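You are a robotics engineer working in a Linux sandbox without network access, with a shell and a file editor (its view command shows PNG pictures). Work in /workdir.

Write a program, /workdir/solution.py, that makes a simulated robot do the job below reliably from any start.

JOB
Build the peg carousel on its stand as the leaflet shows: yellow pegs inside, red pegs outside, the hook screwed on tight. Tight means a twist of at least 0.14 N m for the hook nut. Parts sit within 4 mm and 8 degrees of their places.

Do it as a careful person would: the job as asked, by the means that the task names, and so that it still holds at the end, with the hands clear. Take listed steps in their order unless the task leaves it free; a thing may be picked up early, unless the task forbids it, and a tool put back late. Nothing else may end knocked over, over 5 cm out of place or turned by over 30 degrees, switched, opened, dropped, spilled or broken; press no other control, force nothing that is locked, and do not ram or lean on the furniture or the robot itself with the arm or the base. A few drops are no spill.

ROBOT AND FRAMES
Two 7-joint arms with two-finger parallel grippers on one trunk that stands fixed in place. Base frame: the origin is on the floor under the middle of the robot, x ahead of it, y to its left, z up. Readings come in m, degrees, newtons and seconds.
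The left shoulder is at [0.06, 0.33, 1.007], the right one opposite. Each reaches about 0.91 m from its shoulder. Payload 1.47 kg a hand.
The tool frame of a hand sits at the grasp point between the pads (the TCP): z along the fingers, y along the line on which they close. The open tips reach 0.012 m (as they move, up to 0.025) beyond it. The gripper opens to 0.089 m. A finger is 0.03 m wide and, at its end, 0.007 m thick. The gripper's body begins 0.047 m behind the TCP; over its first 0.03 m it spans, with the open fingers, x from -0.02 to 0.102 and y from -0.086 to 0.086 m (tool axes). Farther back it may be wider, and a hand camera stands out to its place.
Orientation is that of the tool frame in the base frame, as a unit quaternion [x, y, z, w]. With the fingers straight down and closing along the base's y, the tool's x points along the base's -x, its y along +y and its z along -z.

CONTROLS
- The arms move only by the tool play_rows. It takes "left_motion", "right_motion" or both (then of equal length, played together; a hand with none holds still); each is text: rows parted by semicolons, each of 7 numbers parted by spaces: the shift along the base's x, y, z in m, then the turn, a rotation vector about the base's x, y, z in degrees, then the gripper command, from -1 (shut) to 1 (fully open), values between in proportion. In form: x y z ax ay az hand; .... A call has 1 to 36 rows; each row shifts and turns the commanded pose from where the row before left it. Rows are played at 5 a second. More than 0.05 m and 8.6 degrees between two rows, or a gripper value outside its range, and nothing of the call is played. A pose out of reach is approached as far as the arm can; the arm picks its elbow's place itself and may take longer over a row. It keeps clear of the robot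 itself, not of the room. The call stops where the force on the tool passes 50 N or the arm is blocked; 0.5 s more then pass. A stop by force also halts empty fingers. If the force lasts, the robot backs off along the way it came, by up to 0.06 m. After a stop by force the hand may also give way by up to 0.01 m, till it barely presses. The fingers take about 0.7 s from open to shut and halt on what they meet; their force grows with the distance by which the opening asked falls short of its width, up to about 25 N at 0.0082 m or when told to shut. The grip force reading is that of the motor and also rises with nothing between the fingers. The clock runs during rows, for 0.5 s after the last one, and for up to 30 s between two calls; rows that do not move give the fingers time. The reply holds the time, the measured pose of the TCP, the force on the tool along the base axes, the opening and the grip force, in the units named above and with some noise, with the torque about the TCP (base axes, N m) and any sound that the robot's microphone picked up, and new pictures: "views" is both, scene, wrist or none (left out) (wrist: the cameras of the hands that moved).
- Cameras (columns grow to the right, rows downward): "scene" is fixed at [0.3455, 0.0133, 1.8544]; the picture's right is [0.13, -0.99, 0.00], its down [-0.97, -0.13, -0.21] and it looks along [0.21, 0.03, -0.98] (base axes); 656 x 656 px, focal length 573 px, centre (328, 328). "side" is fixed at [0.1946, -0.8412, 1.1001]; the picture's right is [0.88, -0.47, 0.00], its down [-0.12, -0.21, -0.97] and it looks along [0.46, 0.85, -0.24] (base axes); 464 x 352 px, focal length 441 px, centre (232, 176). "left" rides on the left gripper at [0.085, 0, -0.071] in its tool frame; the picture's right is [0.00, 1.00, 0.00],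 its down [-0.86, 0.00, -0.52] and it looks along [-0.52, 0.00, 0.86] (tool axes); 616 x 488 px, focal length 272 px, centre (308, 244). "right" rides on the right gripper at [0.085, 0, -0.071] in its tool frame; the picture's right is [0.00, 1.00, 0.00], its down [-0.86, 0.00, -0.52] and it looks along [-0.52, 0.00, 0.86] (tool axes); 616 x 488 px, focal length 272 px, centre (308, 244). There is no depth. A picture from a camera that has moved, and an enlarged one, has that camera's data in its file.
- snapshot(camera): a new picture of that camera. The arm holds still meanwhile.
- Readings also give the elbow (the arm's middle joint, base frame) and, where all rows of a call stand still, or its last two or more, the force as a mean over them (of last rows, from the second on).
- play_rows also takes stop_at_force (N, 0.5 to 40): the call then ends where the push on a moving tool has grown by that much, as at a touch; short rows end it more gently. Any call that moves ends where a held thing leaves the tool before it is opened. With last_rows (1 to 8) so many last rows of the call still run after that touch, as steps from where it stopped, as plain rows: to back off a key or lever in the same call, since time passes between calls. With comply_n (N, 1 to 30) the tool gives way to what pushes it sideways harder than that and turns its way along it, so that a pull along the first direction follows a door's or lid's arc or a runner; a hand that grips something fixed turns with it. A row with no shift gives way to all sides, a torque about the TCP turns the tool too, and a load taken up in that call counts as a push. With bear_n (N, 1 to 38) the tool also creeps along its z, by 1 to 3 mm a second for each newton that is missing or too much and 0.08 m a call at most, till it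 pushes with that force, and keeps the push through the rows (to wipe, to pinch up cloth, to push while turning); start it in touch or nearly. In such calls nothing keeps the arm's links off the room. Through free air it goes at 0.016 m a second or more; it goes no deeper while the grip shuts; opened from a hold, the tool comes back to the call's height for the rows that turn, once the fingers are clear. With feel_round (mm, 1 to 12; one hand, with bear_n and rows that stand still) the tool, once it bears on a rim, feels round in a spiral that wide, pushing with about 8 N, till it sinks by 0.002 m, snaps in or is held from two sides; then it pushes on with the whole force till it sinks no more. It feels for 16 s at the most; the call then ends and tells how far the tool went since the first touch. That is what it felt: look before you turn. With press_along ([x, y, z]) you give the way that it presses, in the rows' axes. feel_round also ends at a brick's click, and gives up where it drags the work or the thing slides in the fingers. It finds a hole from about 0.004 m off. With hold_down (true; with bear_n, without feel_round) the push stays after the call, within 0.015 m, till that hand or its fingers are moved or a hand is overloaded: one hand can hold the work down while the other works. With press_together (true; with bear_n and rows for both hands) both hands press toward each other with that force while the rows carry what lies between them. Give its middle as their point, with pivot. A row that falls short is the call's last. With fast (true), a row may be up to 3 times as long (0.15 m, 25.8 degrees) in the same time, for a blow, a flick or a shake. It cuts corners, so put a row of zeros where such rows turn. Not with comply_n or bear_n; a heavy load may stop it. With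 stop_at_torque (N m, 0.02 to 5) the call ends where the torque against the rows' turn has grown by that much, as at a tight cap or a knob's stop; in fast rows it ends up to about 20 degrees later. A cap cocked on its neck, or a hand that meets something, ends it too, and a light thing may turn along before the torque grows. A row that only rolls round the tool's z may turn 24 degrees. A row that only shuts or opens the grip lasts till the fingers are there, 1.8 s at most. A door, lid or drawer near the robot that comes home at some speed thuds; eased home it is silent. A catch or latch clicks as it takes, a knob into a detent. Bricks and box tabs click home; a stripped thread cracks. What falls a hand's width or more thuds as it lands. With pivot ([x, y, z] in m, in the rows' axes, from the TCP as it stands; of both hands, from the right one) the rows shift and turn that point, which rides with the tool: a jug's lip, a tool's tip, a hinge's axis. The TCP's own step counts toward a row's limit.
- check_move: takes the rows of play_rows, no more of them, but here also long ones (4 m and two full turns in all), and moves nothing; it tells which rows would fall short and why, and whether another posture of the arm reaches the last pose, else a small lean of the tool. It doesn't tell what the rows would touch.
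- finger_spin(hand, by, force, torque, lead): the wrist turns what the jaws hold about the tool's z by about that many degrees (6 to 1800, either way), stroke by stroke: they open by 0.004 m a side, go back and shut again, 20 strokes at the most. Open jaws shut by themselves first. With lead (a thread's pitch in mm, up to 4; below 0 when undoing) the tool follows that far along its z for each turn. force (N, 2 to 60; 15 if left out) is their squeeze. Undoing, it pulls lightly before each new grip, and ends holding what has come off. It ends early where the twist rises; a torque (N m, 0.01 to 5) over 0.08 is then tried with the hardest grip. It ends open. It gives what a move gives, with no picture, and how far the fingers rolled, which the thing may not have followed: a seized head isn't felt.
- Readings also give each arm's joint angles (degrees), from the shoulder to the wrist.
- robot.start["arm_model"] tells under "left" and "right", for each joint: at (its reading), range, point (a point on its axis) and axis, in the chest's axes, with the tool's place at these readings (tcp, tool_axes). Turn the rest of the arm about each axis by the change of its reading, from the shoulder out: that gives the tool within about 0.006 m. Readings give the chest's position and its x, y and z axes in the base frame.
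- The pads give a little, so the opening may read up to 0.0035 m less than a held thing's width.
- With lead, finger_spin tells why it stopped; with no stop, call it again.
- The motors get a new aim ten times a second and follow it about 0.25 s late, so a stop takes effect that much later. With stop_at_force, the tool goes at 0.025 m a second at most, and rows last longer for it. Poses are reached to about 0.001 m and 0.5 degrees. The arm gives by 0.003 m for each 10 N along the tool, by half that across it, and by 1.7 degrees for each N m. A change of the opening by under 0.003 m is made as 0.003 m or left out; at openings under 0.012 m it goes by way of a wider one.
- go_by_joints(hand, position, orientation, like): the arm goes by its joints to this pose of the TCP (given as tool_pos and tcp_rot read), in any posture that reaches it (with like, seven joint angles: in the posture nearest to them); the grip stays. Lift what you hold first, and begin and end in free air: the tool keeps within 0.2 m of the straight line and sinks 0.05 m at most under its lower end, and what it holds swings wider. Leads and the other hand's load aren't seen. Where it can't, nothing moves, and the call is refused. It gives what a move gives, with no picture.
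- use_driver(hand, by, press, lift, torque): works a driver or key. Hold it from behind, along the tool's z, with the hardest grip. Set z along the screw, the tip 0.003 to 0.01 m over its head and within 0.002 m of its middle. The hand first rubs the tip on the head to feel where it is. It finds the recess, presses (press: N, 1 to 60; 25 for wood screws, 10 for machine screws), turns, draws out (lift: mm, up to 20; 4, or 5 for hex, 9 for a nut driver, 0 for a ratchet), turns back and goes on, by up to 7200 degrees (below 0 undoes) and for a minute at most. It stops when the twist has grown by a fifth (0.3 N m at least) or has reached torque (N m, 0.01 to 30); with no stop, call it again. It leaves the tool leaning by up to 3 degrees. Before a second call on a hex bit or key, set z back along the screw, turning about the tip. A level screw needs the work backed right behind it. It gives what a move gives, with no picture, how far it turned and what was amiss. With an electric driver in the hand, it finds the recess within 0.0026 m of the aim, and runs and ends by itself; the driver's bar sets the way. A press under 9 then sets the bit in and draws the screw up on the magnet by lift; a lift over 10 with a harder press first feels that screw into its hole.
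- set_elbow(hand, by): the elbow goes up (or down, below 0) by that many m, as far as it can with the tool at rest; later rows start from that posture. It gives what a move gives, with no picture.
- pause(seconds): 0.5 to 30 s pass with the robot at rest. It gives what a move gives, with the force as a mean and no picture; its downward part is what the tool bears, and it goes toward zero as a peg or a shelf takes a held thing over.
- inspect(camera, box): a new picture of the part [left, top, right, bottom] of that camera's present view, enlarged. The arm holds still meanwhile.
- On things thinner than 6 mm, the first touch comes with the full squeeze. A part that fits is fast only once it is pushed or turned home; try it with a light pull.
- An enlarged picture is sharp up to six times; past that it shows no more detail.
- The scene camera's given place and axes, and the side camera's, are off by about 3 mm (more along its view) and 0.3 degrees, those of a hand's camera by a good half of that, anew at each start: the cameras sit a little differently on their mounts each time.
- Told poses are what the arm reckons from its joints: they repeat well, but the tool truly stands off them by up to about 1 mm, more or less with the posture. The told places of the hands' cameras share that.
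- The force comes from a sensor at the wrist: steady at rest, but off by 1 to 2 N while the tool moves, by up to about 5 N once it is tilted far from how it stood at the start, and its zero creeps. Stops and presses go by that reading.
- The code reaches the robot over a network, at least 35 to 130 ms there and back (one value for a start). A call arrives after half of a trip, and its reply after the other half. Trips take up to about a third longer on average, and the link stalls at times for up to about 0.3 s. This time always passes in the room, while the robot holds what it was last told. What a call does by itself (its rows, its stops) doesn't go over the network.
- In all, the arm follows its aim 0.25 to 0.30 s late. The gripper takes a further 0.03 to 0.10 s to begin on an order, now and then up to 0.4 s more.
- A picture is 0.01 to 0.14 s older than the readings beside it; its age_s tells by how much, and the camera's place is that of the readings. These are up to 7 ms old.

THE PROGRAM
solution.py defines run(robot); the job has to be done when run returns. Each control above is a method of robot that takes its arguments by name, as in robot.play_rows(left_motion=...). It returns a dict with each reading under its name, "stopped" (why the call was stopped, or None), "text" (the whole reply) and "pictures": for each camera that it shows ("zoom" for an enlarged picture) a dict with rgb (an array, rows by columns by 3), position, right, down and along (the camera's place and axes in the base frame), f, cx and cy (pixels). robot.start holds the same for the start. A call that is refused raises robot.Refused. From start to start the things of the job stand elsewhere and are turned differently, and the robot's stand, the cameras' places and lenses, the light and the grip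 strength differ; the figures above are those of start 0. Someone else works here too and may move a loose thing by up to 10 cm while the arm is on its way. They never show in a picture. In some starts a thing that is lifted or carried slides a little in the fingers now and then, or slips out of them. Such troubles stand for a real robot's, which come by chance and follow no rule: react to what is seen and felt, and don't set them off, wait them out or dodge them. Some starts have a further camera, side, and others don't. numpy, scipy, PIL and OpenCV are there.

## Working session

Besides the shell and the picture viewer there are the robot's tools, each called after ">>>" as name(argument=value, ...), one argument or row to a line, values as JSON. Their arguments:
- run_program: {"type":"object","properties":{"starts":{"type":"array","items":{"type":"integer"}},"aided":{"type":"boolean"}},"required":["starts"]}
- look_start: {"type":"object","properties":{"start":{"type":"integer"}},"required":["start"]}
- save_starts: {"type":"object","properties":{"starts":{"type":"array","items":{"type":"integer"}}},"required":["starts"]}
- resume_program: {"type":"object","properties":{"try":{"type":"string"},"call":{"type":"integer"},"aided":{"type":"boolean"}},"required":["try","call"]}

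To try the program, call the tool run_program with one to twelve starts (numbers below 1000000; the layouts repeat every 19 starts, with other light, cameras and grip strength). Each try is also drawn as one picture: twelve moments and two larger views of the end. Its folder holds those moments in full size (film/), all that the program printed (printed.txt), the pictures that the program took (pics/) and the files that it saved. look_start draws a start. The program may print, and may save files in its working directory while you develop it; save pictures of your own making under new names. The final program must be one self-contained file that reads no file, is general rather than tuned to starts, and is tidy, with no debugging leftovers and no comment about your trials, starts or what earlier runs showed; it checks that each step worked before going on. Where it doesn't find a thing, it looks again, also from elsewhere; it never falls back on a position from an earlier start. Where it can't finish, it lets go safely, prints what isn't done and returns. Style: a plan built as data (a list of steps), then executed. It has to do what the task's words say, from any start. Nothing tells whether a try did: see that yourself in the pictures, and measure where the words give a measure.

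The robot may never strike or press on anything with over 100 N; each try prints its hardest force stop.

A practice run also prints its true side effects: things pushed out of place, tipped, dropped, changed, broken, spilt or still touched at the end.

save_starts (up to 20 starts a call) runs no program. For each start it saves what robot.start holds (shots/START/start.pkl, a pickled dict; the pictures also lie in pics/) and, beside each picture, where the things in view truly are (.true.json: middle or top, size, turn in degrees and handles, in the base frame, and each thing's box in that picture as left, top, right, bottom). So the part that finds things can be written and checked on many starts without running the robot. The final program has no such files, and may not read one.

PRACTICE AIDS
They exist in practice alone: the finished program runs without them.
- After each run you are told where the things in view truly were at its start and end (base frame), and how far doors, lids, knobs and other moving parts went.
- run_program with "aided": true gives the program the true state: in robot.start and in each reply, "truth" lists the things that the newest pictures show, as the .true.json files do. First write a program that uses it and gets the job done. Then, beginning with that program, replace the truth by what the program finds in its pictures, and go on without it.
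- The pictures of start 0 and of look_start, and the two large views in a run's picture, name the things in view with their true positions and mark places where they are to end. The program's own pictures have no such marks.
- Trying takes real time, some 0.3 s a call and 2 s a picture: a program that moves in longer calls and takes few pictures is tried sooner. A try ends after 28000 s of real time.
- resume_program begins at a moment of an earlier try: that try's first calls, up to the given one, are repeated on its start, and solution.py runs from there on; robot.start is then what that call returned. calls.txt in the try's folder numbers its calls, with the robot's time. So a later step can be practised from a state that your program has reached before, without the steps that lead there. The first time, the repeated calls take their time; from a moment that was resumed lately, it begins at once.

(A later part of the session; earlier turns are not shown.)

```bash
cd /workdir && wc -l src/* && cat src/70_site.py
```

```text
   126 src/00_base.py
   158 src/10_shapes.py
    53 src/12_bodies.py
   308 src/20_vision.py
    76 src/30_kinematics.py
    59 src/40_clutter.py
   245 src/50_robot.py
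    74 src/60_bench.py
   123 src/62_kinds.py
   172 src/64_survey.py
   256 src/66_planner.py
   232 src/70_site.py
   556 src/80_job.py
    41 src/90_run.py
  2479 total


# ---------------------------------------------------------------- what is where

LOOSE_LAYER = 0.065


class Site:
    """The robot at the bench, with what it knows of the loose parts and of the carousel so far."""

    def __init__(self, robot):
        self.rig = Rig(robot)
        self.hands = list(self.rig.hands.values())
        self.bench, self.loose, self.missed = None, [], self.rig.missed
        self.surveys = self.setbacks = 0
        self.hub = Seat(HUBS, None, np.eye(4))
        self.arm_seats = arms = [Seat(ARMS, self.hub, slot) for slot in SLOTS]
        self.groups = {"every other slot": arms[::2], "the slots between": arms[1::2],
                       "the stud": [Seat(HOOKS, self.hub, pose(None, (0, 0, 0.012)))],
                       "the inner holes": [Seat(YELLOW_PEGS, arm, pose(None, (0.054, 0, 0.012))) for arm in arms],
                       "the outer holes": [Seat(RED_PEGS, arm, pose(None, (0.100, 0, 0.012))) for arm in arms]}
        self.seats = [seat for group in self.groups.values() for seat in group]

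    @property
    def parts(self):
        return self.loose + [seat.part for seat in self.seats if seat.part]

    @property
    def spokes(self):
        """Points that span the carousel's arms."""
        return carry(self.bench.hub, prism(circle(130, 12), [12]) * MM)

    def others(self, *parts):
        """All known bodies but these parts."""
        left_out = [part.kind.shape for part in parts if part.kind is HUBS]
        return [body for body in self.bench.bodies if body[0] not in left_out] + [p.body for p in self.parts if p not in parts]

    def clutter(self, *without):
        return Clutter(self.others(*without), self.bench.ground)

    def airspace(self, hand):
        """What a travelling hand keeps clear of: also the other hand and any part that is not where it was."""
        load = [hand.other.load.body] if hand.other.load else []
        return Clutter(self.others() + hand.other.bodies + load, lambda points: self.bench.ground(points) + LOOSE_LAYER)

    def go(self, hand, goal, opening=None):
        """Travels to the goal; where no straight way suits the arm, by way of its rest."""
        if hand.route(goal, self.airspace(hand)) is None:
            self.retire(hand)
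            above = raised(goal, max(0, self.bench.mat[2, 3] + 0.27 - goal[2, 3]))
            if hand.route(goal, self.airspace(hand)) is None and np.isfinite(hand.chain.solve(above[None], 3)[1][0]):
                hand.swing(above)
        hand.travel(goal, self.airspace(hand), opening)

    def retire(self, hand):
        """Takes a hand to its rest, where it hides nothing and is in nobody's way."""
        if np.linalg.norm(hand.tool[:3, 3] - hand.rest[:3, 3]) < 0.01:
            return
        if self.bench and hand.route(hand.rest, self.airspace(hand)):
            hand.travel(hand.rest, self.airspace(hand))
        elif self.bench:
            hand.move(raised(hand.tool, max(0.0, self.bench.mat[2, 3] + 0.27 - hand.tool[2, 3])))
        if abs(hand.reading("joint angles") - hand.chain.solve(hand.rest[None])[0][0]).max() > 25 and not hand.swing(hand.rest):
            hand.move(pose(hand.tool[:3, :3], blend(hand.tool, hand.rest, 0.5)[:3, 3]))
            hand.swing(hand.rest)

    def watch(self, hand, target, azimuth, elevation, distance):
        """Brings the hand's camera to look at the target; tells whether it could."""
        self.retire(hand.other)
        goal = hand.vantage(target, way(side_of(hand.name) * azimuth, elevation), distance, self.airspace(hand))
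        if goal is not None:
            self.go(hand, goal, FULL_OPENING)
        return goal is not None

    def find_bench(self):
        """Finds the hub and the mat, and on them and on the finger pads how the cameras sit."""
        if self.hub.part:
            return
        cameras = [self.rig.scene, *(hand.camera for hand in self.hands)]
        for camera in cameras:
            camera.mount.offset = np.eye(4)
        for camera in cameras[:1] + cameras:
            view = camera.take(camera.whole().centre, 1)
            hub, likeness = spot(HUB_FACE, "light", view, (0.62, 0, 0.82), (0.25, 0.35), range(0, 60, 6))
            if likeness > 0.55:
                break
        else:
            raise Setback("the hub is not in sight")
        mat = spot(BARE_MAT, "mat", view, hub[:3, 3] - UP * HUB_HEIGHT, (0.1, 0.1), np.arange(-6, 7, 1.5))[0]
        self.bench = Bench(hub, mat)
        wide, close = [view], self.rig.scene.look(carry(hub, HUB.corners))
        for hand, (azimuth, elevation, distance) in itertools.product(self.hands, ((170, 62, 0.33), (110, 55, 0.19))):
            if self.watch(hand, hub[:3, 3], azimuth - 15 * (self.setbacks % 3), elevation, distance):
                wide.append(hand.camera.take(hand.camera.whole().centre, 1))
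                close += hand.camera.look(carry(hub, HUB.corners), 0.004)
        for view in wide[::-1]:
            view.balance(self.bench.grid(range(-150, 151, 20), range(-420, 421, 20)))
        self.bench = measured_bench(self.bench, close, wide, [view for view in wide if view.mount is not cameras[0].mount])
        self.hub.part = Part(HUBS, self.bench.hub)

    def refit(self, part, views, reaches=(2, 1, 0, 0), **options):
        """Measures a known part anew; tells whether the views bear it out."""
        found = fit(part.kind.shape, part.kind.colour, part.pose, views, self.others(part), reaches, **options)
        part.score = found.score
        if found.score > 0.4:
            part.pose = found.pose
        return found.score > 0.4

    def about_hub(self, degrees):
        axis = pose(None, self.bench.hub[:3, 3])
        return axis @ pose(turn(degrees)) @ inverse(axis)

    def turn_carousel(self, degrees):
        """Notes that the carousel has turned within its play on the stand."""
        for seat in (self.hub, *self.seats):
            if seat.part:
                seat.part.pose = self.about_hub(degrees) @ seat.part.pose

    def sight(self, host, views, loads, least=35):
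        """The fit of the hub or of one of its arms, if the views bear it out; follows the carousel's turn."""
        prior, fits = stiffness(1.5 * MM, (0.7, 1, 2) if host.kind is ARMS else (0.2, 0.2, 2)), []
        for wide, yaw in itertools.product(((), (7, 5, 4)), (0, 2.5, -2.5, 5, -5)):
            fits.append(fit(host.kind.shape, host.kind.colour, self.about_hub(yaw) @ host.pose, views,
                            self.others(host) + loads, (*wide, 3, 2, 1, 0, 0, 0), prior, doubt=0.1 * MM))
            if fits[-1].score > 0.75 or fits[-1].expected < least:
                break
        best = max(fits, key=lambda f: f.score)
        log("   host", [round(f.score, 2) for f in fits], best.expected, tw(host.pose, best.pose))
        if best.score < 0.5 or best.expected < least:
            return None
        self.turn_carousel(heading(best.pose[:3, 0] @ host.pose[:3, :3]))
        return best

    def tipped(self, toward, degrees):
        """The hub's pose when the carousel has tipped toward a point, over the rim on which it stands."""
        hub = self.hub.part.pose
        out = unit((toward - hub[:3, 3]) * (1, 1, 0))
        rim = pose(None, hub[:3, 3] + 0.02 * out - 0.035 * UP)
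        return rim @ pose(spin(np.cross(UP, out) * np.radians(degrees))) @ inverse(rim) @ hub

    def sight_carousel(self, hand):
        """The hub's pose as the hand's camera has its six arms, fitted as one, if it makes them out."""
        views, hub = hand.camera.look(self.spokes), self.hub.part.pose
        others = self.others(*(seat.part for seat in self.arm_seats))
        guesses = [self.about_hub(yaw) @ hub for yaw in (0, -4, 4)] + [self.tipped(seat.pose[:3, 3], 6) for seat in self.arm_seats]
        fits = [fit(STAR, "blue", T, views, others, (10, 7, 5, 4, 3, 2, 1, 1, 0, 0), stiffness(3 * MM, 3), doubt=0.1 * MM) for T in guesses]
        best = max(fits, key=lambda f: f.merit)
        log("   star", [round(f.score, 2) for f in fits], best.expected, tw(self.hub.part.pose, best.pose))
        _FITS.append((STAR, best, others)); shot("star")
        return best.pose if best.score > 0.25 and best.expected > 300 else None

    def glance(self, hand):
        """A picture of the carousel past the hand's load."""
        view = hand.camera.look(self.spokes)[0]
        view.blockers.append(hand.load.body)
        return view

    def moved_share(self, before, after, moved):
        """How much of the way to another pose of its hub the carousel has gone between two glances; NaN if unseen."""
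        hub, seated = self.hub.part.pose, [seat.part for seat in self.seats if seat.part]
        points = np.vstack([visible_edges(*part.body, before, self.others(part), 2)[0] for part in seated])
        points = (points[:, None] + np.vstack([np.eye(3), -np.eye(3)]) * MM).reshape(-1, 3)
        shares = np.linspace(0, 1, 5)
        places = [carry(blend(hub, moved, share) @ inverse(hub), points) for share in shares]
        seen = after.shows(places[0]) & after.shows(places[-1])
        if seen.sum() < 100:
            return np.nan

        def colours(view, at):
            return sample(cv2.GaussianBlur(view.rgb, (0, 0), 1.5), view.project(at[seen])[0][None])

        unlike = [abs(colours(after, at) - colours(before, points)).mean() for at in places]
        log("   unlike", np.round(unlike, 1), seen.sum())
        return shares[np.argmin(unlike)]

    def lacking(self, kind):
        return kind.count - sum(part.kind is kind for part in self.parts)

    def look_around(self, point):
        """Pictures of the table about a point, from three sides."""
        hand = self.rig.hands["left" if point[1] > 0 else "right"]
        ring = carry(pose(None, point), box(range(-240, 241, 30), range(-270, 271, 30), (0, 60)) * MM)
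        ring = ring[self.bench.over_table(ring) & ~self.bench.by_leaflet(ring)]
        views = []
        for azimuth, elevation in ((100, 50), (175, 62), (-100, 50)):
            if self.watch(hand, point, azimuth + 25 * ((self.surveys + 1) % 3 - 1), elevation, 0.36):
                views += hand.camera.look(ring, tiles=2)
        return views

    def survey(self):
        """Checks the known loose parts from above, and looks around until all the others are found."""
        for hand in self.hands:
            self.retire(hand)
        above = self.rig.scene.look(self.bench.grid(range(-207, 231, 40), range(-510, 511, 40), (-9, 60)), tiles=3)
        steady = stiffness(0.5 * MM, 0.5)
        for part in list(self.loose):
            seen = fit(part.kind.shape, part.kind.colour, part.pose, above, self.others(part), (2, 1, 0, 0), steady)
            if seen.expected > 15 and seen.score < 0.45:
                self.lose(part)
        halves, ends = list(self.bench.grid([0], (270, -270))), list(self.bench.grid((-90, 90), (100, -100)))
        missed = [np.r_[point[:2].clip(halves[1][:2] - 0.13, halves[0][:2] + 0.13), halves[0][2]] for point in self.missed]
        views = list(above)
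        for points in (missed[:2], halves, None, ends[:2], ends[2:]):
            doubtful = [part for part in self.loose if part.score < SURE]
            if not doubtful and not any(map(self.lacking, KINDS)):
                break
            points = [part.middle for part in doubtful[:2]] if points is None else points
            views += [view for point in points for view in self.look_around(point)]
            if points:
                self.search(views)
        self.missed.clear()
        self.surveys += 1
        if any(map(self.lacking, KINDS)) and self.setbacks < 2:
            raise Setback("not all the parts are in sight")

    def search(self, views):
        self.loose = [part for part in self.loose if part.score >= SURE]
        found = []
        for kind in filter(self.lacking, KINDS):
            found += find_parts(kind, views, self.bench, self.others())[:self.lacking(kind)]
            self.loose += [part for part in found if part.kind is kind]
        for part in found:
            self.refit(part, views)
        for part, seat in itertools.product(found, self.seats):
            if seat.kind is part.kind and not seat.part and np.less(seat.misfit(part.pose), (5 * MM, 25 * MM, 12)).all():
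                seat.part = part
                self.loose.remove(part)

    def lose(self, part):
        """Forgets where a part is, but not where to look for it first."""
        self.missed.append(part.middle)
        self.loose = [other for other in self.loose if other is not part]
```

```bash
cd /workdir && cat src/80_job.py | head -330
```

```text
# ---------------------------------------------------------------- handling the parts

PITCH, TWIST, RING_PLAY, STROKE_END = 1.5 * MM, 0.25, 62, 110
HOME, DIP = 2.5 * MM, 8 * MM
TRIES = np.array([(0, 0), (0, 0), (0, 1.2), (0, -1.2), (1.4, 0), (-1.4, 0)]) * MM
CANTS = (0,), (-7, 7, -14, 14)
CHANCE = np.random.default_rng(0)


class Job(Site):
    """Picks, passes and sets in the parts."""

    def whims(self, kind):
        """Chance costs for a station's grips that grow with the setbacks in a row, so that a new try differs."""
        return 0.5 * max(0, self.setbacks - 1) * (CHANCE.random() + CHANCE.random(len(kind.grips)))

    def pick_stations(self, parts, clutter=None, cants=(0,)):
        stations = []
        for part in parts:
            around = clutter or self.clutter(part)
            if all(around.spacing(part.kind.shape, raised(part.pose, d), MM) > -1.5 * MM for d in (0.012, 0.025, 0.045)):
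                stations += [Station(hand, part, part.pose, around, self.whims(part.kind) + abs(cant) / 5, cant=cant)
                             for hand in self.hands for cant in cants]
        return stations

    def seat_stations(self, seat):
        clutter = self.clutter()
        return [Station(hand, seat, raised(seat.pose @ twin, seat.kind.slack), clutter, self.whims(seat.kind))
                for hand in self.hands for twin in seat.kind.twins]

    def bare_spots(self, part):
        """Some places on the mat, clear of the carousel, where the part could lie; each with its cost."""
        future = [(seat.kind.shape, seat.pose) for seat in self.seats if not seat.part]
        taken = np.vstack([carry(T, shape.cloud)[:, :2] for shape, T in self.others(part) + future if shape is not MAT])
        spots = self.bench.grid(range(-120, 101, 20), range(-400, 401, 20))
        spots = spots[np.linalg.norm(spots[:, :2] - self.bench.hub[:2, 3], axis=1) > 0.175 + part.kind.shape.radius / 2]
        taken = np.vstack([taken, *(point[:2] + circle(0.04, 8) for point in self.missed)])
        extent = np.linalg.norm((part.corners - part.middle)[:, :2], axis=1).max()
        free = np.minimum(cKDTree(taken).query(spots[:, :2])[0] - extent, 0.035)
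        cost = 60 * (0.035 - free) + 2 * np.linalg.norm(spots - part.middle, axis=1) + 3 * ramp(spots[:, 0], 0.6, 0.9)
        cost += ramp(np.linalg.norm((spots - part.middle)[:, :2], axis=1), 0.05, 0.03)
        cost += ramp((MAT_HALF - abs(within(self.bench.mat, spots)[:, :2])).min(1) - extent, 0.05, 0)
        return [(spots[k], cost[k]) for k in np.argsort(cost)[:12:3]]

    def parking_stations(self, part, hands, attitude, grip=None):
        """Stations on bare stretches of the mat, for the part in this attitude or turned from it about the vertical."""
        clutter, attitude, stations = self.clutter(part), part.kind.shape.at_rest(attitude), []
        for (spot, cost), hand, yaw in itertools.product(self.bare_spots(part), hands, range(0, 360, 45)):
            R = turn(yaw) @ attitude
            at = pose(R, spot - R @ part.kind.shape.middle)
            lowest = carry(at, part.kind.shape.corners)[:, 2].min() - MM
            drop = max(0, lowest + 2 * MM - carry(at @ inverse(grip.pose), hand.shape.corners)[:, 2].min()) if grip else 0
            at = raised(at, spot[2] - lowest + drop)
            if clutter.spacing(part.kind.shape, at, 4 * MM) >= 4 * MM:
                stations.append(Station(hand, part, at, clutter, cost + 100 * drop, grip and [grip]))
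        return stations

    def plan(self, seats):
        """The best transfer of a loose part into one of these seats; hard seats get the first choice."""
        parts = [part for part in self.loose if part.kind is seats[0].kind]
        places = [self.seat_stations(seat) for seat in seats]
        return next(filter(None, (self.transfer(self.pick_stations(parts, cants=cants), places) for cants in CANTS)), None)

    def transfer(self, picks, places):
        direct = [transfer for stations in places if picks and (transfer := direct_transfer(picks, stations))]
        best = max((t for t in direct if t.cost < 7), key=lambda t: t.cost, default=None)
        if best or not picks:
            return best
        spots = self.bench.grid([-90], (-110, 0, 110), (170, 220))
        passed = passed_transfer(picks, sum(places, []), self.airspace_ground(self.clutter()), spots)
        return min(direct + [passed] * bool(passed), key=lambda t: t.cost, default=None)

    def airspace_ground(self, clutter):
        return Clutter(clutter.bodies, lambda points: self.bench.ground(points) + LOOSE_LAYER)

    def recognise(self, hand, part, prior, least=0):
        """Measures a part from nearby, if so much of it is in sight; it has to be about where it was."""
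        views = hand.camera.look(part.corners, 0.006)
        found = fit(part.kind.shape, part.kind.colour, part.pose, views, self.others(part), prior=prior, doubt=0.1 * MM)
        log("   refit", part.kind.name, "%.2f" % found.score, found.expected, tw(part.pose, found.pose)); shot("refit")
        if found.expected < least:
            return
        if found.score < 0.5 or np.linalg.norm(carry(found.pose, part.kind.shape.middle) - part.middle) > 0.008:
            self.lose(part)
            raise Setback(f"the {part.kind.name} is not where it was")
        part.pose, part.score = found.pose, found.score

    def close_in(self, hand, part, grip, tool, back):
        """Goes in on the part from the hover and shuts the fingers."""
        hover = hand.tool
        try:
            if not hand.move(shifted(tool, back * 0.055), shifted(tool, back * 0.035), step=0.012):
                hand.play([shifted(tool, back * d * MM) for d in (*range(30, 0, -5), 2, 0)], stop_at_force=7)
            if np.linalg.norm(hand.tool[:3, 3] - tool[:3, 3]) > 3 * MM:
                raise Setback(f"the fingers were stopped short of the {part.kind.name}")
            hand.seize(part, grip)
        except Setback:
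            hand.move(shifted(tool, back * 0.055), hover, step=0.012)
            self.lose(part)
            raise

    def pick(self, hold):
        """Takes up a loose part, after a close look at it and at what the fingers will pass."""
        hand, part, lying = hold.hand, hold.station.target, stiffness((2 * MM, 2 * MM, 0.8 * MM), (1, 1, 3))
        self.retire(hand.other)
        self.go(hand, shifted(hold.tool, hold.back * HOVER), hold.opening * MM)
        self.recognise(hand, part, lying)
        for other in self.loose * (self.setbacks < 3):
            passed = [(gripper_shape(hold.opening), shifted(hold.tool, hold.back * d)) for d in (0, 0.025)]
            if other is not part and not apart(Clutter([other.body], None), passed, 7 * MM):
                self.recognise(hand, other, lying, 80)
        hold = Station(hand, part, part.pose, self.clutter(part), 0, [hold.grip], hold.station.cant).hold(0)
        if not hold:
            raise Setback(f"the fingers have no room at the {part.kind.name}")
        if abs(hold.opening * MM - hand.asked) > 2.5 * MM:
            hand.play([], hold.opening * MM)
        self.close_in(hand, part, hold.grip, hold.tool, hold.back)
        self.loose.remove(part)
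        hand.withdraw(UP)
        return hand

    def measure_load(self, hand, views):
        """Finds how the part now sits between the pads; returns how far its corners have moved.

        Where only its gripped end is in sight, neither a turn nor a slide along the line of sight can be told.
        """
        part, before, pads = hand.load, hand.load.corners, hand.tool @ pose(None, UP * 0.018)
        slope = np.linalg.inv(twist_map(pads, part.pose[:3, 3]))
        far = sum((np.linalg.norm(visible_edges(*part.body, view, (), 1)[0] - pads[:3, 3], axis=1) > 0.025).sum() for view in views)
        best = None
        for shift, degrees, reaches in ((3 * MM, 5, (3, 2, 1, 0, 0, 0)), (10 * MM, 25, (10, 8, 6, 5, 4, 3, 2, 1, 0, 0, 0))):
            prior = slope.T @ stiffness((shift, 0.4 * MM, shift), (0.8, degrees, 0.8) if far > 25 else 0.05) @ slope
            found = fit(part.kind.shape, part.kind.colour, part.pose, views, self.others(), reaches, prior, doubt=0.1 * MM)
            best = found if not best or found.score > best.score + 0.1 else best
            if best.score > 0.7:
                break
        part.score = best.score
        _FITS.append((part.kind.shape, best, ())); log("   far", far, best.expected)
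        if best.score < 0.35:
            raise Setback(f"the {part.kind.name} cannot be made out in the fingers")
        sight = unit(pads[:3, 3] - views[0].eye) * (far <= 25)
        part.pose = shifted(best.pose, sight * (sight @ (part.pose - best.pose)[:3, 3]))
        hand.grip = inverse(hand.tool) @ part.pose
        return np.linalg.norm(part.corners - before, axis=1).max()

    def measure_from_aside(self, hand):
        """Has the other hand's camera look how the part sits in the fingers."""
        other, part, across = hand.other, hand.load, hand.tool[:3, 1]
        side = across * np.sign(across @ (other.rest[:3, 3] - part.middle))
        goal = other.vantage(part.middle, unit(side + 0.7 * UP), 0.24, self.airspace(other))
        if goal is not None:
            self.go(other, goal, FULL_OPENING)
            with suppress(Setback):
                self.measure_load(hand, other.camera.look(part.corners, 0.02))
            self.retire(other)

    def hand_over(self, giver, step):
        taker, part = step.taker, giver.load
        self.go(giver, step.pose @ inverse(giver.grip))
        if self.measure_load(giver, giver.camera.look(part.corners)) > 4 * MM:
            giver.move(step.pose @ inverse(giver.grip))
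        tool = part.pose @ inverse(step.grip.pose)
        self.go(taker, tool @ pose(None, -UP * HOVER), (step.grip.width + PASS_PLAY) * MM)
        self.recognise(taker, part, stiffness(1.2 * MM, 1))
        self.close_in(taker, part, step.grip, part.pose @ inverse(step.grip.pose), -tool[:3, 2])
        giver.release(round(giver.reading("opening") / MM) + PASS_PLAY)
        giver.move(giver.tool @ pose(None, -UP * HOVER), step=0.012)
        self.retire(giver)
        return taker

    def let_go(self, hand, hold):
        hand.release(hold.opening)
        hand.withdraw(hold.back)

    def sight_host(self, hand, host, views):
        """The host's pose as the hand's camera has it; where the load hides it, the hand steps aside to look."""
        start, first, loads = hand.tool, views, [hand.load.body]
        for aside in ((0, 0), (-0.04, 0), (0, 0.04), (0, -0.04), (-0.03, 0.03), (-0.03, -0.03)):
            if any(aside):
                look = raised(shifted(start, start[:3, :2] @ aside * (1, 1, 0)), 0.005)
                if hand.room(self.clutter(), look).min() < 0.005 or not hand.reaches([look])[0]:
                    continue
                hand.move(raised(start, 0.005), look)
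                views = hand.camera.look(host.outline, 0.005)
            if seen := self.sight(host, views, [hand.load.body]):
                return seen.pose
        if seen := self.sight(host, first, loads, 12):
            return seen.pose
        if host.kind is not HUBS:
            raise Setback(f"the {host.kind.name} is not where it was")
        return host.pose

    def line_up(self, hand, seat, twin, height):
        """Holds the part so high over its seat, as the hand's camera has both; returns the seat's pose."""
        part, host = hand.load, seat.host.part
        for _ in range(3):
            views = hand.camera.look(np.vstack([part.corners, host.outline]), 0.005)
            moved = self.measure_load(hand, views)
            goal = self.sight_host(hand, host, views) @ seat.offset @ twin
            if self.clutter().spacing(hand.shape, raised(goal, seat.kind.slack) @ inverse(hand.grip), MM) < -MM:
                raise Setback(f"the {part.kind.name} has turned too far in the fingers")
            hand.home_in(raised(goal, height) @ inverse(hand.grip))
            if moved < 5 * MM:
                return goal
        raise Setback(f"the {part.kind.name} does not stay put in the fingers")

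    def lower(self, hand, goal, down_to, step, force=3.5):
        """Lowers the held part toward a pose until it touches; returns the height that is left."""
        height = (hand.load.pose - goal)[2, 3]
        steps = np.linspace(height, down_to, 2 + int(abs(height - down_to) / step))[1:]
        hand.play([raised(goal, z) @ inverse(hand.grip) for z in steps], stop_at_force=force)
        return (hand.load.pose - goal)[2, 3]

    def insert(self, hand, seat, goal):
        """Lowers an arm into its slot and tells whether it entered; if not, takes it up again."""
        start = hand.tool
        self.lower(hand, goal, -0.5 * MM, 2 * MM)
        self.measure_load(hand, hand.camera.look(hand.load.corners))
        beside, proud, askew = seat.misfit(hand.load.pose, goal)
        log("   inserted: beside %.1f proud %.1f askew %.1f" % (beside * 1e3, proud * 1e3, askew))
        if proud > 7 * MM or beside > 4 * MM:
            hand.move(raised(start, 0.005), step=0.012)
            return False
        hand.load.pose = raised(goal, proud)
        return True

    def hang(self, hand, seat, goal):
        """Lowers a peg into its hole as far as it goes freely and tells whether it entered; if not, takes it up again.

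        The light carousel would tip under a peg that misses rather than stop it, so it is watched on the way.
        """
        start, mouth, before = hand.tool, goal[:3, 3], self.glance(hand)
        lever = np.linalg.norm(mouth - self.hub.part.pose[:3, 3]) - 0.02
        for upper, lower in itertools.pairwise((seat.kind.entry, seat.kind.entry - DIP, seat.kind.slack + 2 * MM)):
            left, after = self.lower(hand, goal, lower, 2 * MM), self.glance(hand)
            tipped = self.tipped(mouth, np.degrees((upper - left) / lever))
            if left > lower + 0.6 * DIP or self.moved_share(before, after, tipped) > 0.3:
                hand.move(start, step=0.012)
                return False
            before = after
        hand.load.pose = raised(goal, left)
        return True

    def arm_end(self, number):
        """What is uppermost at the outer end of an arm, and the point where it can be held down."""
        arm, hole = self.arm_seats[number % 6], self.groups["the outer holes"][number % 6]
        return (hole.part, carry(hole.pose, hole.kind.crown)) if hole.part else (arm.part, carry(arm.pose, (0.093, 0, 0.012)))

    def press(self, *targets):
        """Presses a part at a point with the shut fingertips, past the even drag of its fit, until the force rises.

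        With a second target, the other hand holds that down meanwhile, so that the carousel cannot tip.
        Returns how far above the point the part has come to a stop.
        """
        parts, points = zip(*targets)
        tools = pressing_poses(self.hands, points, self.clutter(*parts))
        if not tools:
            raise Setback(f"the fingers cannot get at the {parts[0].kind.name} to press it")
        presser = next(iter(tools))

        def poses(z):
            return {hand: raised(tool, z if hand is presser else max(z - PRESS_HOVER / 2, min(z / 2, 0))) for hand, tool in tools.items()}

        def travel(start, end, **options):
            path = [poses(z) for z in np.linspace(start, end, 2 + int(abs(end - start) / (3 * MM)))[1:]]
            motions = {f"{hand.name}_motion": ";".join(hand.rows([step[hand] for step in path])) for hand in tools}
            return self.rig.call("play_rows", **motions, **options)["stopped"]

        hovers = sorted(poses(PRESS_HOVER).items(), key=lambda item: np.linalg.norm((item[0].tool - item[1])[:3, 3]))
        self.retire(hovers[0][0].other)
        for hand, hover in hovers:
            self.go(hand, hover, 0.0)
        zero, forces, height = presser.reading("contact_force")[2], [], np.inf
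        for start, end in itertools.pairwise((PRESS_HOVER, 5 * MM, *np.arange(-1, -12, -2) * MM)):
            stopped = travel(start, end, stop_at_force=20)
            forces.append(presser.reading("contact_force")[2] - zero)
            log("   press", end * 1e3, [(((h.tool - T)[:3, 3] * 1e3).round(1), h.reading("contact_force")[2]) for h, T in tools.items()], round(forces[-1], 1))
            if stopped or forces[-1] > forces[0] + 2.5:
                height = np.mean([(hand.tool - tool)[2, 3] for hand, tool in tools.items()])
                break
        travel(end, PRESS_HOVER)
        return height

    def settle(self, hand, seat):
        """Looks at a part in its seat and presses it home, unless it is an arm that is home already."""
        proud, targets = self.check(hand, seat), [(seat.part, carry(seat.pose, seat.kind.crown))]
        if seat.kind is not ARMS:
            proud = self.press(*targets, self.arm_end(self.arm_seats.index(seat.host) + 3))
        elif proud > HOME:
            proud = self.press(*targets)
        if proud > HOME + MM:
            raise Setback(f"a {seat.kind.name} does not go home")
        seat.part.pose, seat.home = pose(turn(heading(seat.part.pose[:, 0])), seat.pose[:3, 3]), True

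    def level(self):
        """Looks how the carousel sits on its stand and, while it is tipped, presses its high side down."""
        if not all(seat.part for seat in self.arm_seats):
            return
        for azimuth, hand in itertools.product((150, 110, 180), self.hands):
            hub = self.hub.part.pose
            found = self.sight_carousel(hand) if self.watch(hand, hub[:3, 3], azimuth, 45, 0.3) else None
            if found is not None:
                self.turn_carousel(heading(found[:3, 0] @ hub[:3, :3]))
                if lean(found[:3, 2]) < 2:
                    return
                highest = np.argmax([(found @ slot)[2, 3] for slot in SLOTS])
                self.press(self.arm_end(highest), self.arm_end(highest + 3))
        raise Setback("the carousel does not sit level on its stand")

    def start_thread(self, hand, seat, goal):
        """Turns the hook onto the stud and tries it with a light pull; tells whether it holds."""
        hook, start = hand.load, hand.tool
        touch = raised(goal, self.lower(hand, goal, 5 * MM, 1.2 * MM))
        angles = np.arange(0, ROLL - hand.reading("joint angles")[6], 7.5)
        path = [touch @ pose(turn(-angle)) @ inverse(hand.grip) for angle in angles]
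        hand.play(path[:np.append(hand.reaches(path, 0), False).argmin()], bear_n=3, stop_at_torque=0.15)
        if self.comes_along(hand):
            return True
        hand.move(raised(hand.tool, (start - hand.tool)[2, 3]))
        self.go(hand, start)
        return False

    def comes_along(self, hand):
        """Whether the carousel rises with the hook when that is lifted a little; if so, it is set back."""
        low, before = hand.tool, self.glance(hand)
        for _ in range(4):
            if (hand.tool - low)[2, 3] < 3 * MM:
                hand.play([raised(hand.tool, d * MM) for d in (1, 2, 3)])
```

```bash
cd /workdir && cat src/80_job.py | tail -n +331; cat src/90_run.py
```

```text
        if self.moved_share(before, self.glance(hand), raised(self.hub.part.pose, (hand.tool - low)[2, 3])) < 0.3:
            return False
        self.lower(hand, low @ hand.grip, -MM, 1.2 * MM)
        return True

    def tighten(self):
        """Screws the hook down by its ring, half a turn at a time, until it takes the full twist."""
        seat = self.groups["the stud"][0]
        if seat.home:
            return
        hook, nominal = seat.part, next(grip for grip in HOOKS.grips if seating_cost(HOOKS, grip) == 0)
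        above = pose(facing(0), hook.pose[:3, 3] + UP * inverse(nominal.pose)[2, 3])
        hand = min(self.hands, key=lambda hand: hand.chain.solve(above[None], 0)[1][0])
        base = hand.chain.solve(above[None], 0)[0][0, 6]

        def at(roll):
            return pose(facing(base - roll), hook.pose[:3, 3] + UP * inverse(nominal.pose)[2, 3])

        def ring_roll(least):
            return (base - heading(hook.pose[:, 0]) - least) % 180 + least

        self.retire(hand.other)
        self.go(hand, hand.drawn_in(raised(at(ring_roll(-ROLL)), 0.03)), RING_PLAY * MM)
        self.check(hand, seat)
        hook.pose = pose(turn(heading(hook.pose[:, 0])), hook.pose[:3, 3])
        roll = ring_roll(-ROLL - 10)
        self.go(hand, hand.drawn_in(raised(at(roll), 0.03)), RING_PLAY * MM)
        hand.move(at(roll), step=0.012, stop_at_force=8)
        for _ in range(20):
            zero = hand.reading("torque")[2]
            hand.play([], 0.0)
            if not 5 * MM < hand.reading("opening") < 11 * MM:
                hand.release(RING_PLAY)
                hand.withdraw(UP)
                raise Setback("the fingers have missed the hook's ring")
            tight = self.stroke(hand, at, roll, zero)
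            turned = (base - heading(hand.tool[:, 0]) - roll + 20) % 360 - 20
            log("   stroke", round(roll), round(turned), hand.reading("contact_force"), hand.reading("torque"))
            hook.pose = raised(hook.pose, -PITCH * turned / 360) @ pose(turn(-turned))
            hand.release(RING_PLAY)
            if tight:
                break
            roll += turned - 180
            hand.play([at(angle) for angle in np.linspace(roll + 180, roll, 10)] + [at(roll)])
        hand.withdraw(UP)
        if self.check(hand, seat) > 4 * MM or not tight:
            raise Setback("the hook does not come down tight")
        seat.home = True

    def stroke(self, hand, at, roll, zero):
        """Turns the gripped hook from this roll of the wrist as far as it goes; tells whether it came tight."""
        first, last = roll, STROKE_END

        def threaded(angle):
            return raised(at(angle), -PITCH * (angle - first) / 360)

        while roll < last - 10:
            angles = np.linspace(roll, last, 2 + int((last - roll) / 7.6))[1:]
            if not hand.play([threaded(angle) for angle in angles], stop_at_torque=0.1):
                return False
            roll += (heading(at(roll)[:, 0]) - heading(hand.tool[:, 0]) + 20) % 360 - 20
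            for _ in range(10):
                roll += 1
                hand.play([hand.tool @ pose(turn(1))])
                log("   twist", hand.reading("torque")[2] - zero)
                if hand.reading("torque")[2] - zero > TWIST:
                    return True
        return False

    def set_in(self, hand, hold):
        seat, part = hold.station.target, hand.load
        twin = inverse(seat.pose) @ raised(hold.station.pose, -seat.kind.slack)
        height = seat.kind.entry + 0.007
        self.go(hand, raised(seat.pose @ twin, height + 0.002) @ inverse(hand.grip))
        for attempt, aside in enumerate(TRIES):
            if attempt == 1:
                self.measure_from_aside(hand)
            goal = shifted(self.line_up(hand, seat, twin, height), seat.pose[:3, :2] @ aside)
            hand.home_in(raised(goal, seat.kind.entry + 3 * MM) @ inverse(hand.grip))
            if {ARMS: self.insert, HOOKS: self.start_thread}.get(seat.kind, self.hang)(hand, seat, goal):
                break
        else:
            raise Setback(f"the {part.kind.name} does not go into its place")
        seat.part = part
        self.let_go(hand, hold)
        if seat.kind is not HOOKS:
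            self.settle(hand, seat)

    def sight_seated(self, hand, seat):
        """Measures a part in its seat, as the hand's camera has both; tells whether it is seen to be there."""
        part, host, fits = seat.part, seat.host.part, []
        views = hand.camera.look(np.vstack([part.corners, host.outline]), 0.008)
        seen = self.sight(host, views, []) if host.kind is ARMS else None
        place = (seen.pose if seen else host.pose) @ seat.offset
        for height in sorted((0, 7 * MM, 14 * MM), key=lambda height: abs(height - seat.misfit(part.pose)[1])):
            fits.append(fit(part.kind.shape, part.kind.colour, pose(part.pose[:3, :3], place[:3, 3] + UP * height), views,
                            self.others(part), (4, 3, 2, 1, 0, 0, 0), stiffness((0.5 * MM, 0.5 * MM, 4 * MM), 2), doubt=0.1 * MM))
            if fits[-1].score > 0.75:
                break
        best = max(fits, key=lambda f: f.score)
        beside, proud, askew = seat.misfit(best.pose, place)
        log("   check", part.kind.name, [round(f.score, 2) for f in fits], best.expected, "beside %.1f proud %.1f askew %.1f" % (beside * 1e3, proud * 1e3, askew))
        shot("check")
        if best.score < 0.4 or best.expected < 20 or beside > 5 * MM or askew > 12:
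            return False
        part.pose = best.pose if host.kind is HUBS else seat.pose @ inverse(place) @ best.pose
        return True

    def check(self, hand, seat):
        """Makes sure that a part is in its seat, if need be from other sides; returns how far it stands proud."""
        part, nearest = seat.part, self.rig.hands["left" if seat.pose[1, 3] > 0 else "right"]
        if hand and self.sight_seated(hand, seat) or any(
                self.watch(looker, part.middle, azimuth, 55, 0.2) and self.sight_seated(looker, seat)
                for looker, azimuth in ((nearest, 130), (nearest, 60), (nearest.other, 150))):
            return seat.misfit(part.pose)[1]
        seat.part, seat.home = None, False
        self.lose(part)
        raise Setback(f"the {part.kind.name} is not in its place")

    def set_down(self, hand, hold):
        part = hand.load
        self.go(hand, raised(hold.station.pose, 0.04) @ inverse(hand.grip))
        with suppress(Setback):
            self.measure_load(hand, hand.camera.look(part.corners))
        hand.move(raised(hold.station.pose, 0.03) @ inverse(hand.grip))
        if self.lower(hand, hold.station.pose, -1.5 * MM, 3 * MM) > 6 * MM:
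            self.missed.append(part.middle)
            hand.withdraw(UP)
            raise Setback(f"something lies where the {part.kind.name} was to be set down")
        self.let_go(hand, hold)
        self.loose.append(part)
        if not self.refit(part, hand.camera.look(part.corners), (4, 3, 2, 1, 0, 0, 0), prior=stiffness(2 * MM, 3)):
            self.lose(part)

    def put_away(self, hand):
        """Sets the held part down on the mat: upright if it nearly is, else with the fingers pointing down."""
        part = hand.load
        grip = Grip(hand.grip, round(hand.reading("opening") / MM))
        attitudes = [turn(heading(part.pose[:, 0]))] * bool(lean(part.pose[:3, 2]) < 40)
        for attitude in attitudes + [facing(0, pitch) @ hand.grip[:3, :3] for pitch in (0, 25)]:
            for hold in best_holds(self.parking_stations(part, [hand], attitude, grip), 1):
                return self.set_down(hand, hold)
        spot = min(self.bare_spots(part), key=lambda option: option[1] - side_of(hand.name) * 5 * option[0][1])[0]
        self.go(hand, hand.drawn_in(pose(facing(0), spot + UP * 0.17)))
        hand.play([raised(hand.tool, -d) for d in np.arange(0.005, 0.17, 0.005)], stop_at_force=4)
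        hand.release(grip.width + 14)
        self.lose(part)
        hand.withdraw(UP)

    def park(self, part):
        """Moves a loose part out of the way; tells whether there was a way to."""
        places = self.parking_stations(part, self.hands, part.pose[:3, :3])
        for cants in CANTS:
            if transfer := direct_transfer(self.pick_stations([part], cants=cants), places):
                self.set_down(self.pick(transfer.pick), transfer.place)
                return True
        return False

    def shadowed(self, part):
        """Whether the finished carousel would keep the hands from the part."""
        if np.linalg.norm((part.middle - self.bench.hub[:3, 3])[:2]) > 0.25:
            return False
        finished = self.bench.clutter([(seat.kind.shape, seat.pose) for seat in self.seats])
        with_it, without = (best_holds(self.pick_stations([part], clutter), 1) for clutter in (finished, self.bench.clutter()))
        return bool(without) and (not with_it or with_it[0].cost > without[0].cost + 1.0)

    def make_room(self):
        waiting = [part for part in self.loose if self.shadowed(part)]
        for part in waiting * 2:
            if self.shadowed(part):
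                self.park(part)

    def balancing(self, group):
        """The group's free seats whose filling leaves the carousel lopsided by one part at the most."""
        ways = {seat: units((seat.pose - self.bench.hub)[:2, 3]) for seat in self.groups[group]}
        weight = sum(way for seat, way in ways.items() if seat.part)
        tilts = {seat: np.linalg.norm(weight + way) for seat, way in ways.items() if not seat.part}
        return [seat for seat, tilt in tilts.items() if tilt < max(1.2, min(tilts.values()) + 0.1)]

    def free(self, kind):
        """Moves a part of the kind, or else a neighbour of one, to where there is more room."""
        own = [part for part in self.loose if part.kind is kind]
        near = [part for part in self.loose if part not in own and own
                and cKDTree(part.outline).query(np.vstack([other.outline for other in own]))[0].min() < 0.05]
        if not any(map(self.park, sorted(own + near, key=lambda part: CHANCE.random() + 0.7 * (part in near)))):
            raise Setback(f"no {kind.name} is within reach")

    def fill(self, group):
        """Brings a part into each seat of the group."""
        for seat in self.groups[group]:
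            if seat.part and not seat.home and seat.kind is not HOOKS:
                self.settle(None, seat)
        moved = 0
        while seats := [seat for seat in self.groups[group] if not seat.part]:
            transfer = self.plan(self.balancing(group)) or self.plan(seats)
            if transfer:
                hand = self.pick(transfer.pick)
                for step in transfer.passes:
                    hand = self.hand_over(hand, step)
                self.set_in(hand, transfer.place)
                self.setbacks = 0
            elif (moved := moved + 1) > 4:
                raise Setback(f"no {seats[0].kind.name} can be brought to {group}")
            else:
                self.free(seats[0].kind)

    def look_over(self):
        """With the hands clear, makes sure from above that every part is in its place."""
        for hand in self.hands:
            self.retire(hand)
        views = self.rig.scene.look(self.spokes)
        for seat in self.seats:
            seat.part.pose = pose(seat.part.pose[:3, :3], seat.pose[:3, 3])
            if not self.refit(seat.part, views, (5, 4, 3, 2, 1, 0, 0, 0), prior=stiffness(MM, (0.3, 0.3, 2))):
                seat.home = self.check(None, seat) < 3.5 * MM
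        for hand in self.hands:
            self.retire(hand)
        if not all(seat.home for seat in self.seats):
            raise Setback("a part has come loose")

    def empty_hands(self):
        """Sets down whatever is held and takes the hands away."""
        for hand in sorted(self.hands, key=lambda hand: hand.load is not None):
            if hand.load:
                self.put_away(hand)
            self.retire(hand)


# ---------------------------------------------------------------- the plan

PLAN = [
    ("find the hub on its stand", Job.find_bench),
    ("find the loose parts", Job.survey),
    ("move parts out from where the carousel will be", Job.make_room),
    ("set three arms into every other slot", Job.fill, "every other slot"),
    ("set three arms into the slots between", Job.fill, "the slots between"),
    ("start the hook on the stud", Job.fill, "the stud"),
    ("screw the hook tight", Job.tighten),
    ("see that the carousel sits level", Job.level),
    ("press the yellow pegs into the inner holes", Job.fill, "the inner holes"),
    ("press the red pegs into the outer holes", Job.fill, "the outer holes"),
    ("see that the carousel still sits level", Job.level),
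    ("look the carousel over with the hands clear", Job.look_over),
]
SETBACKS_IN_A_ROW, SETBACKS_IN_ALL = 8, 40


def run(robot):
    """Works through the plan. After a setback it goes through it again, and the steps skip what is done."""
    job, reached = Job(robot), 0
    for _ in range(SETBACKS_IN_ALL):
        try:
            job.empty_hands()
            job.level()
            for number, (_, step, *arguments) in enumerate(PLAN):
                step(job, *arguments)
                reached = max(reached, number + 1)
            print("The carousel is built.")
            return
        except (Setback, robot.Refused) as setback:
            print(f"Setback: {setback}.")
            job.setbacks += 1
            if job.setbacks >= SETBACKS_IN_A_ROW:
                break
    with suppress(Setback, robot.Refused):
        job.empty_hands()
    print("Not done: " + "; ".join(name for name, *_ in PLAN[reached:]) + ".")
```

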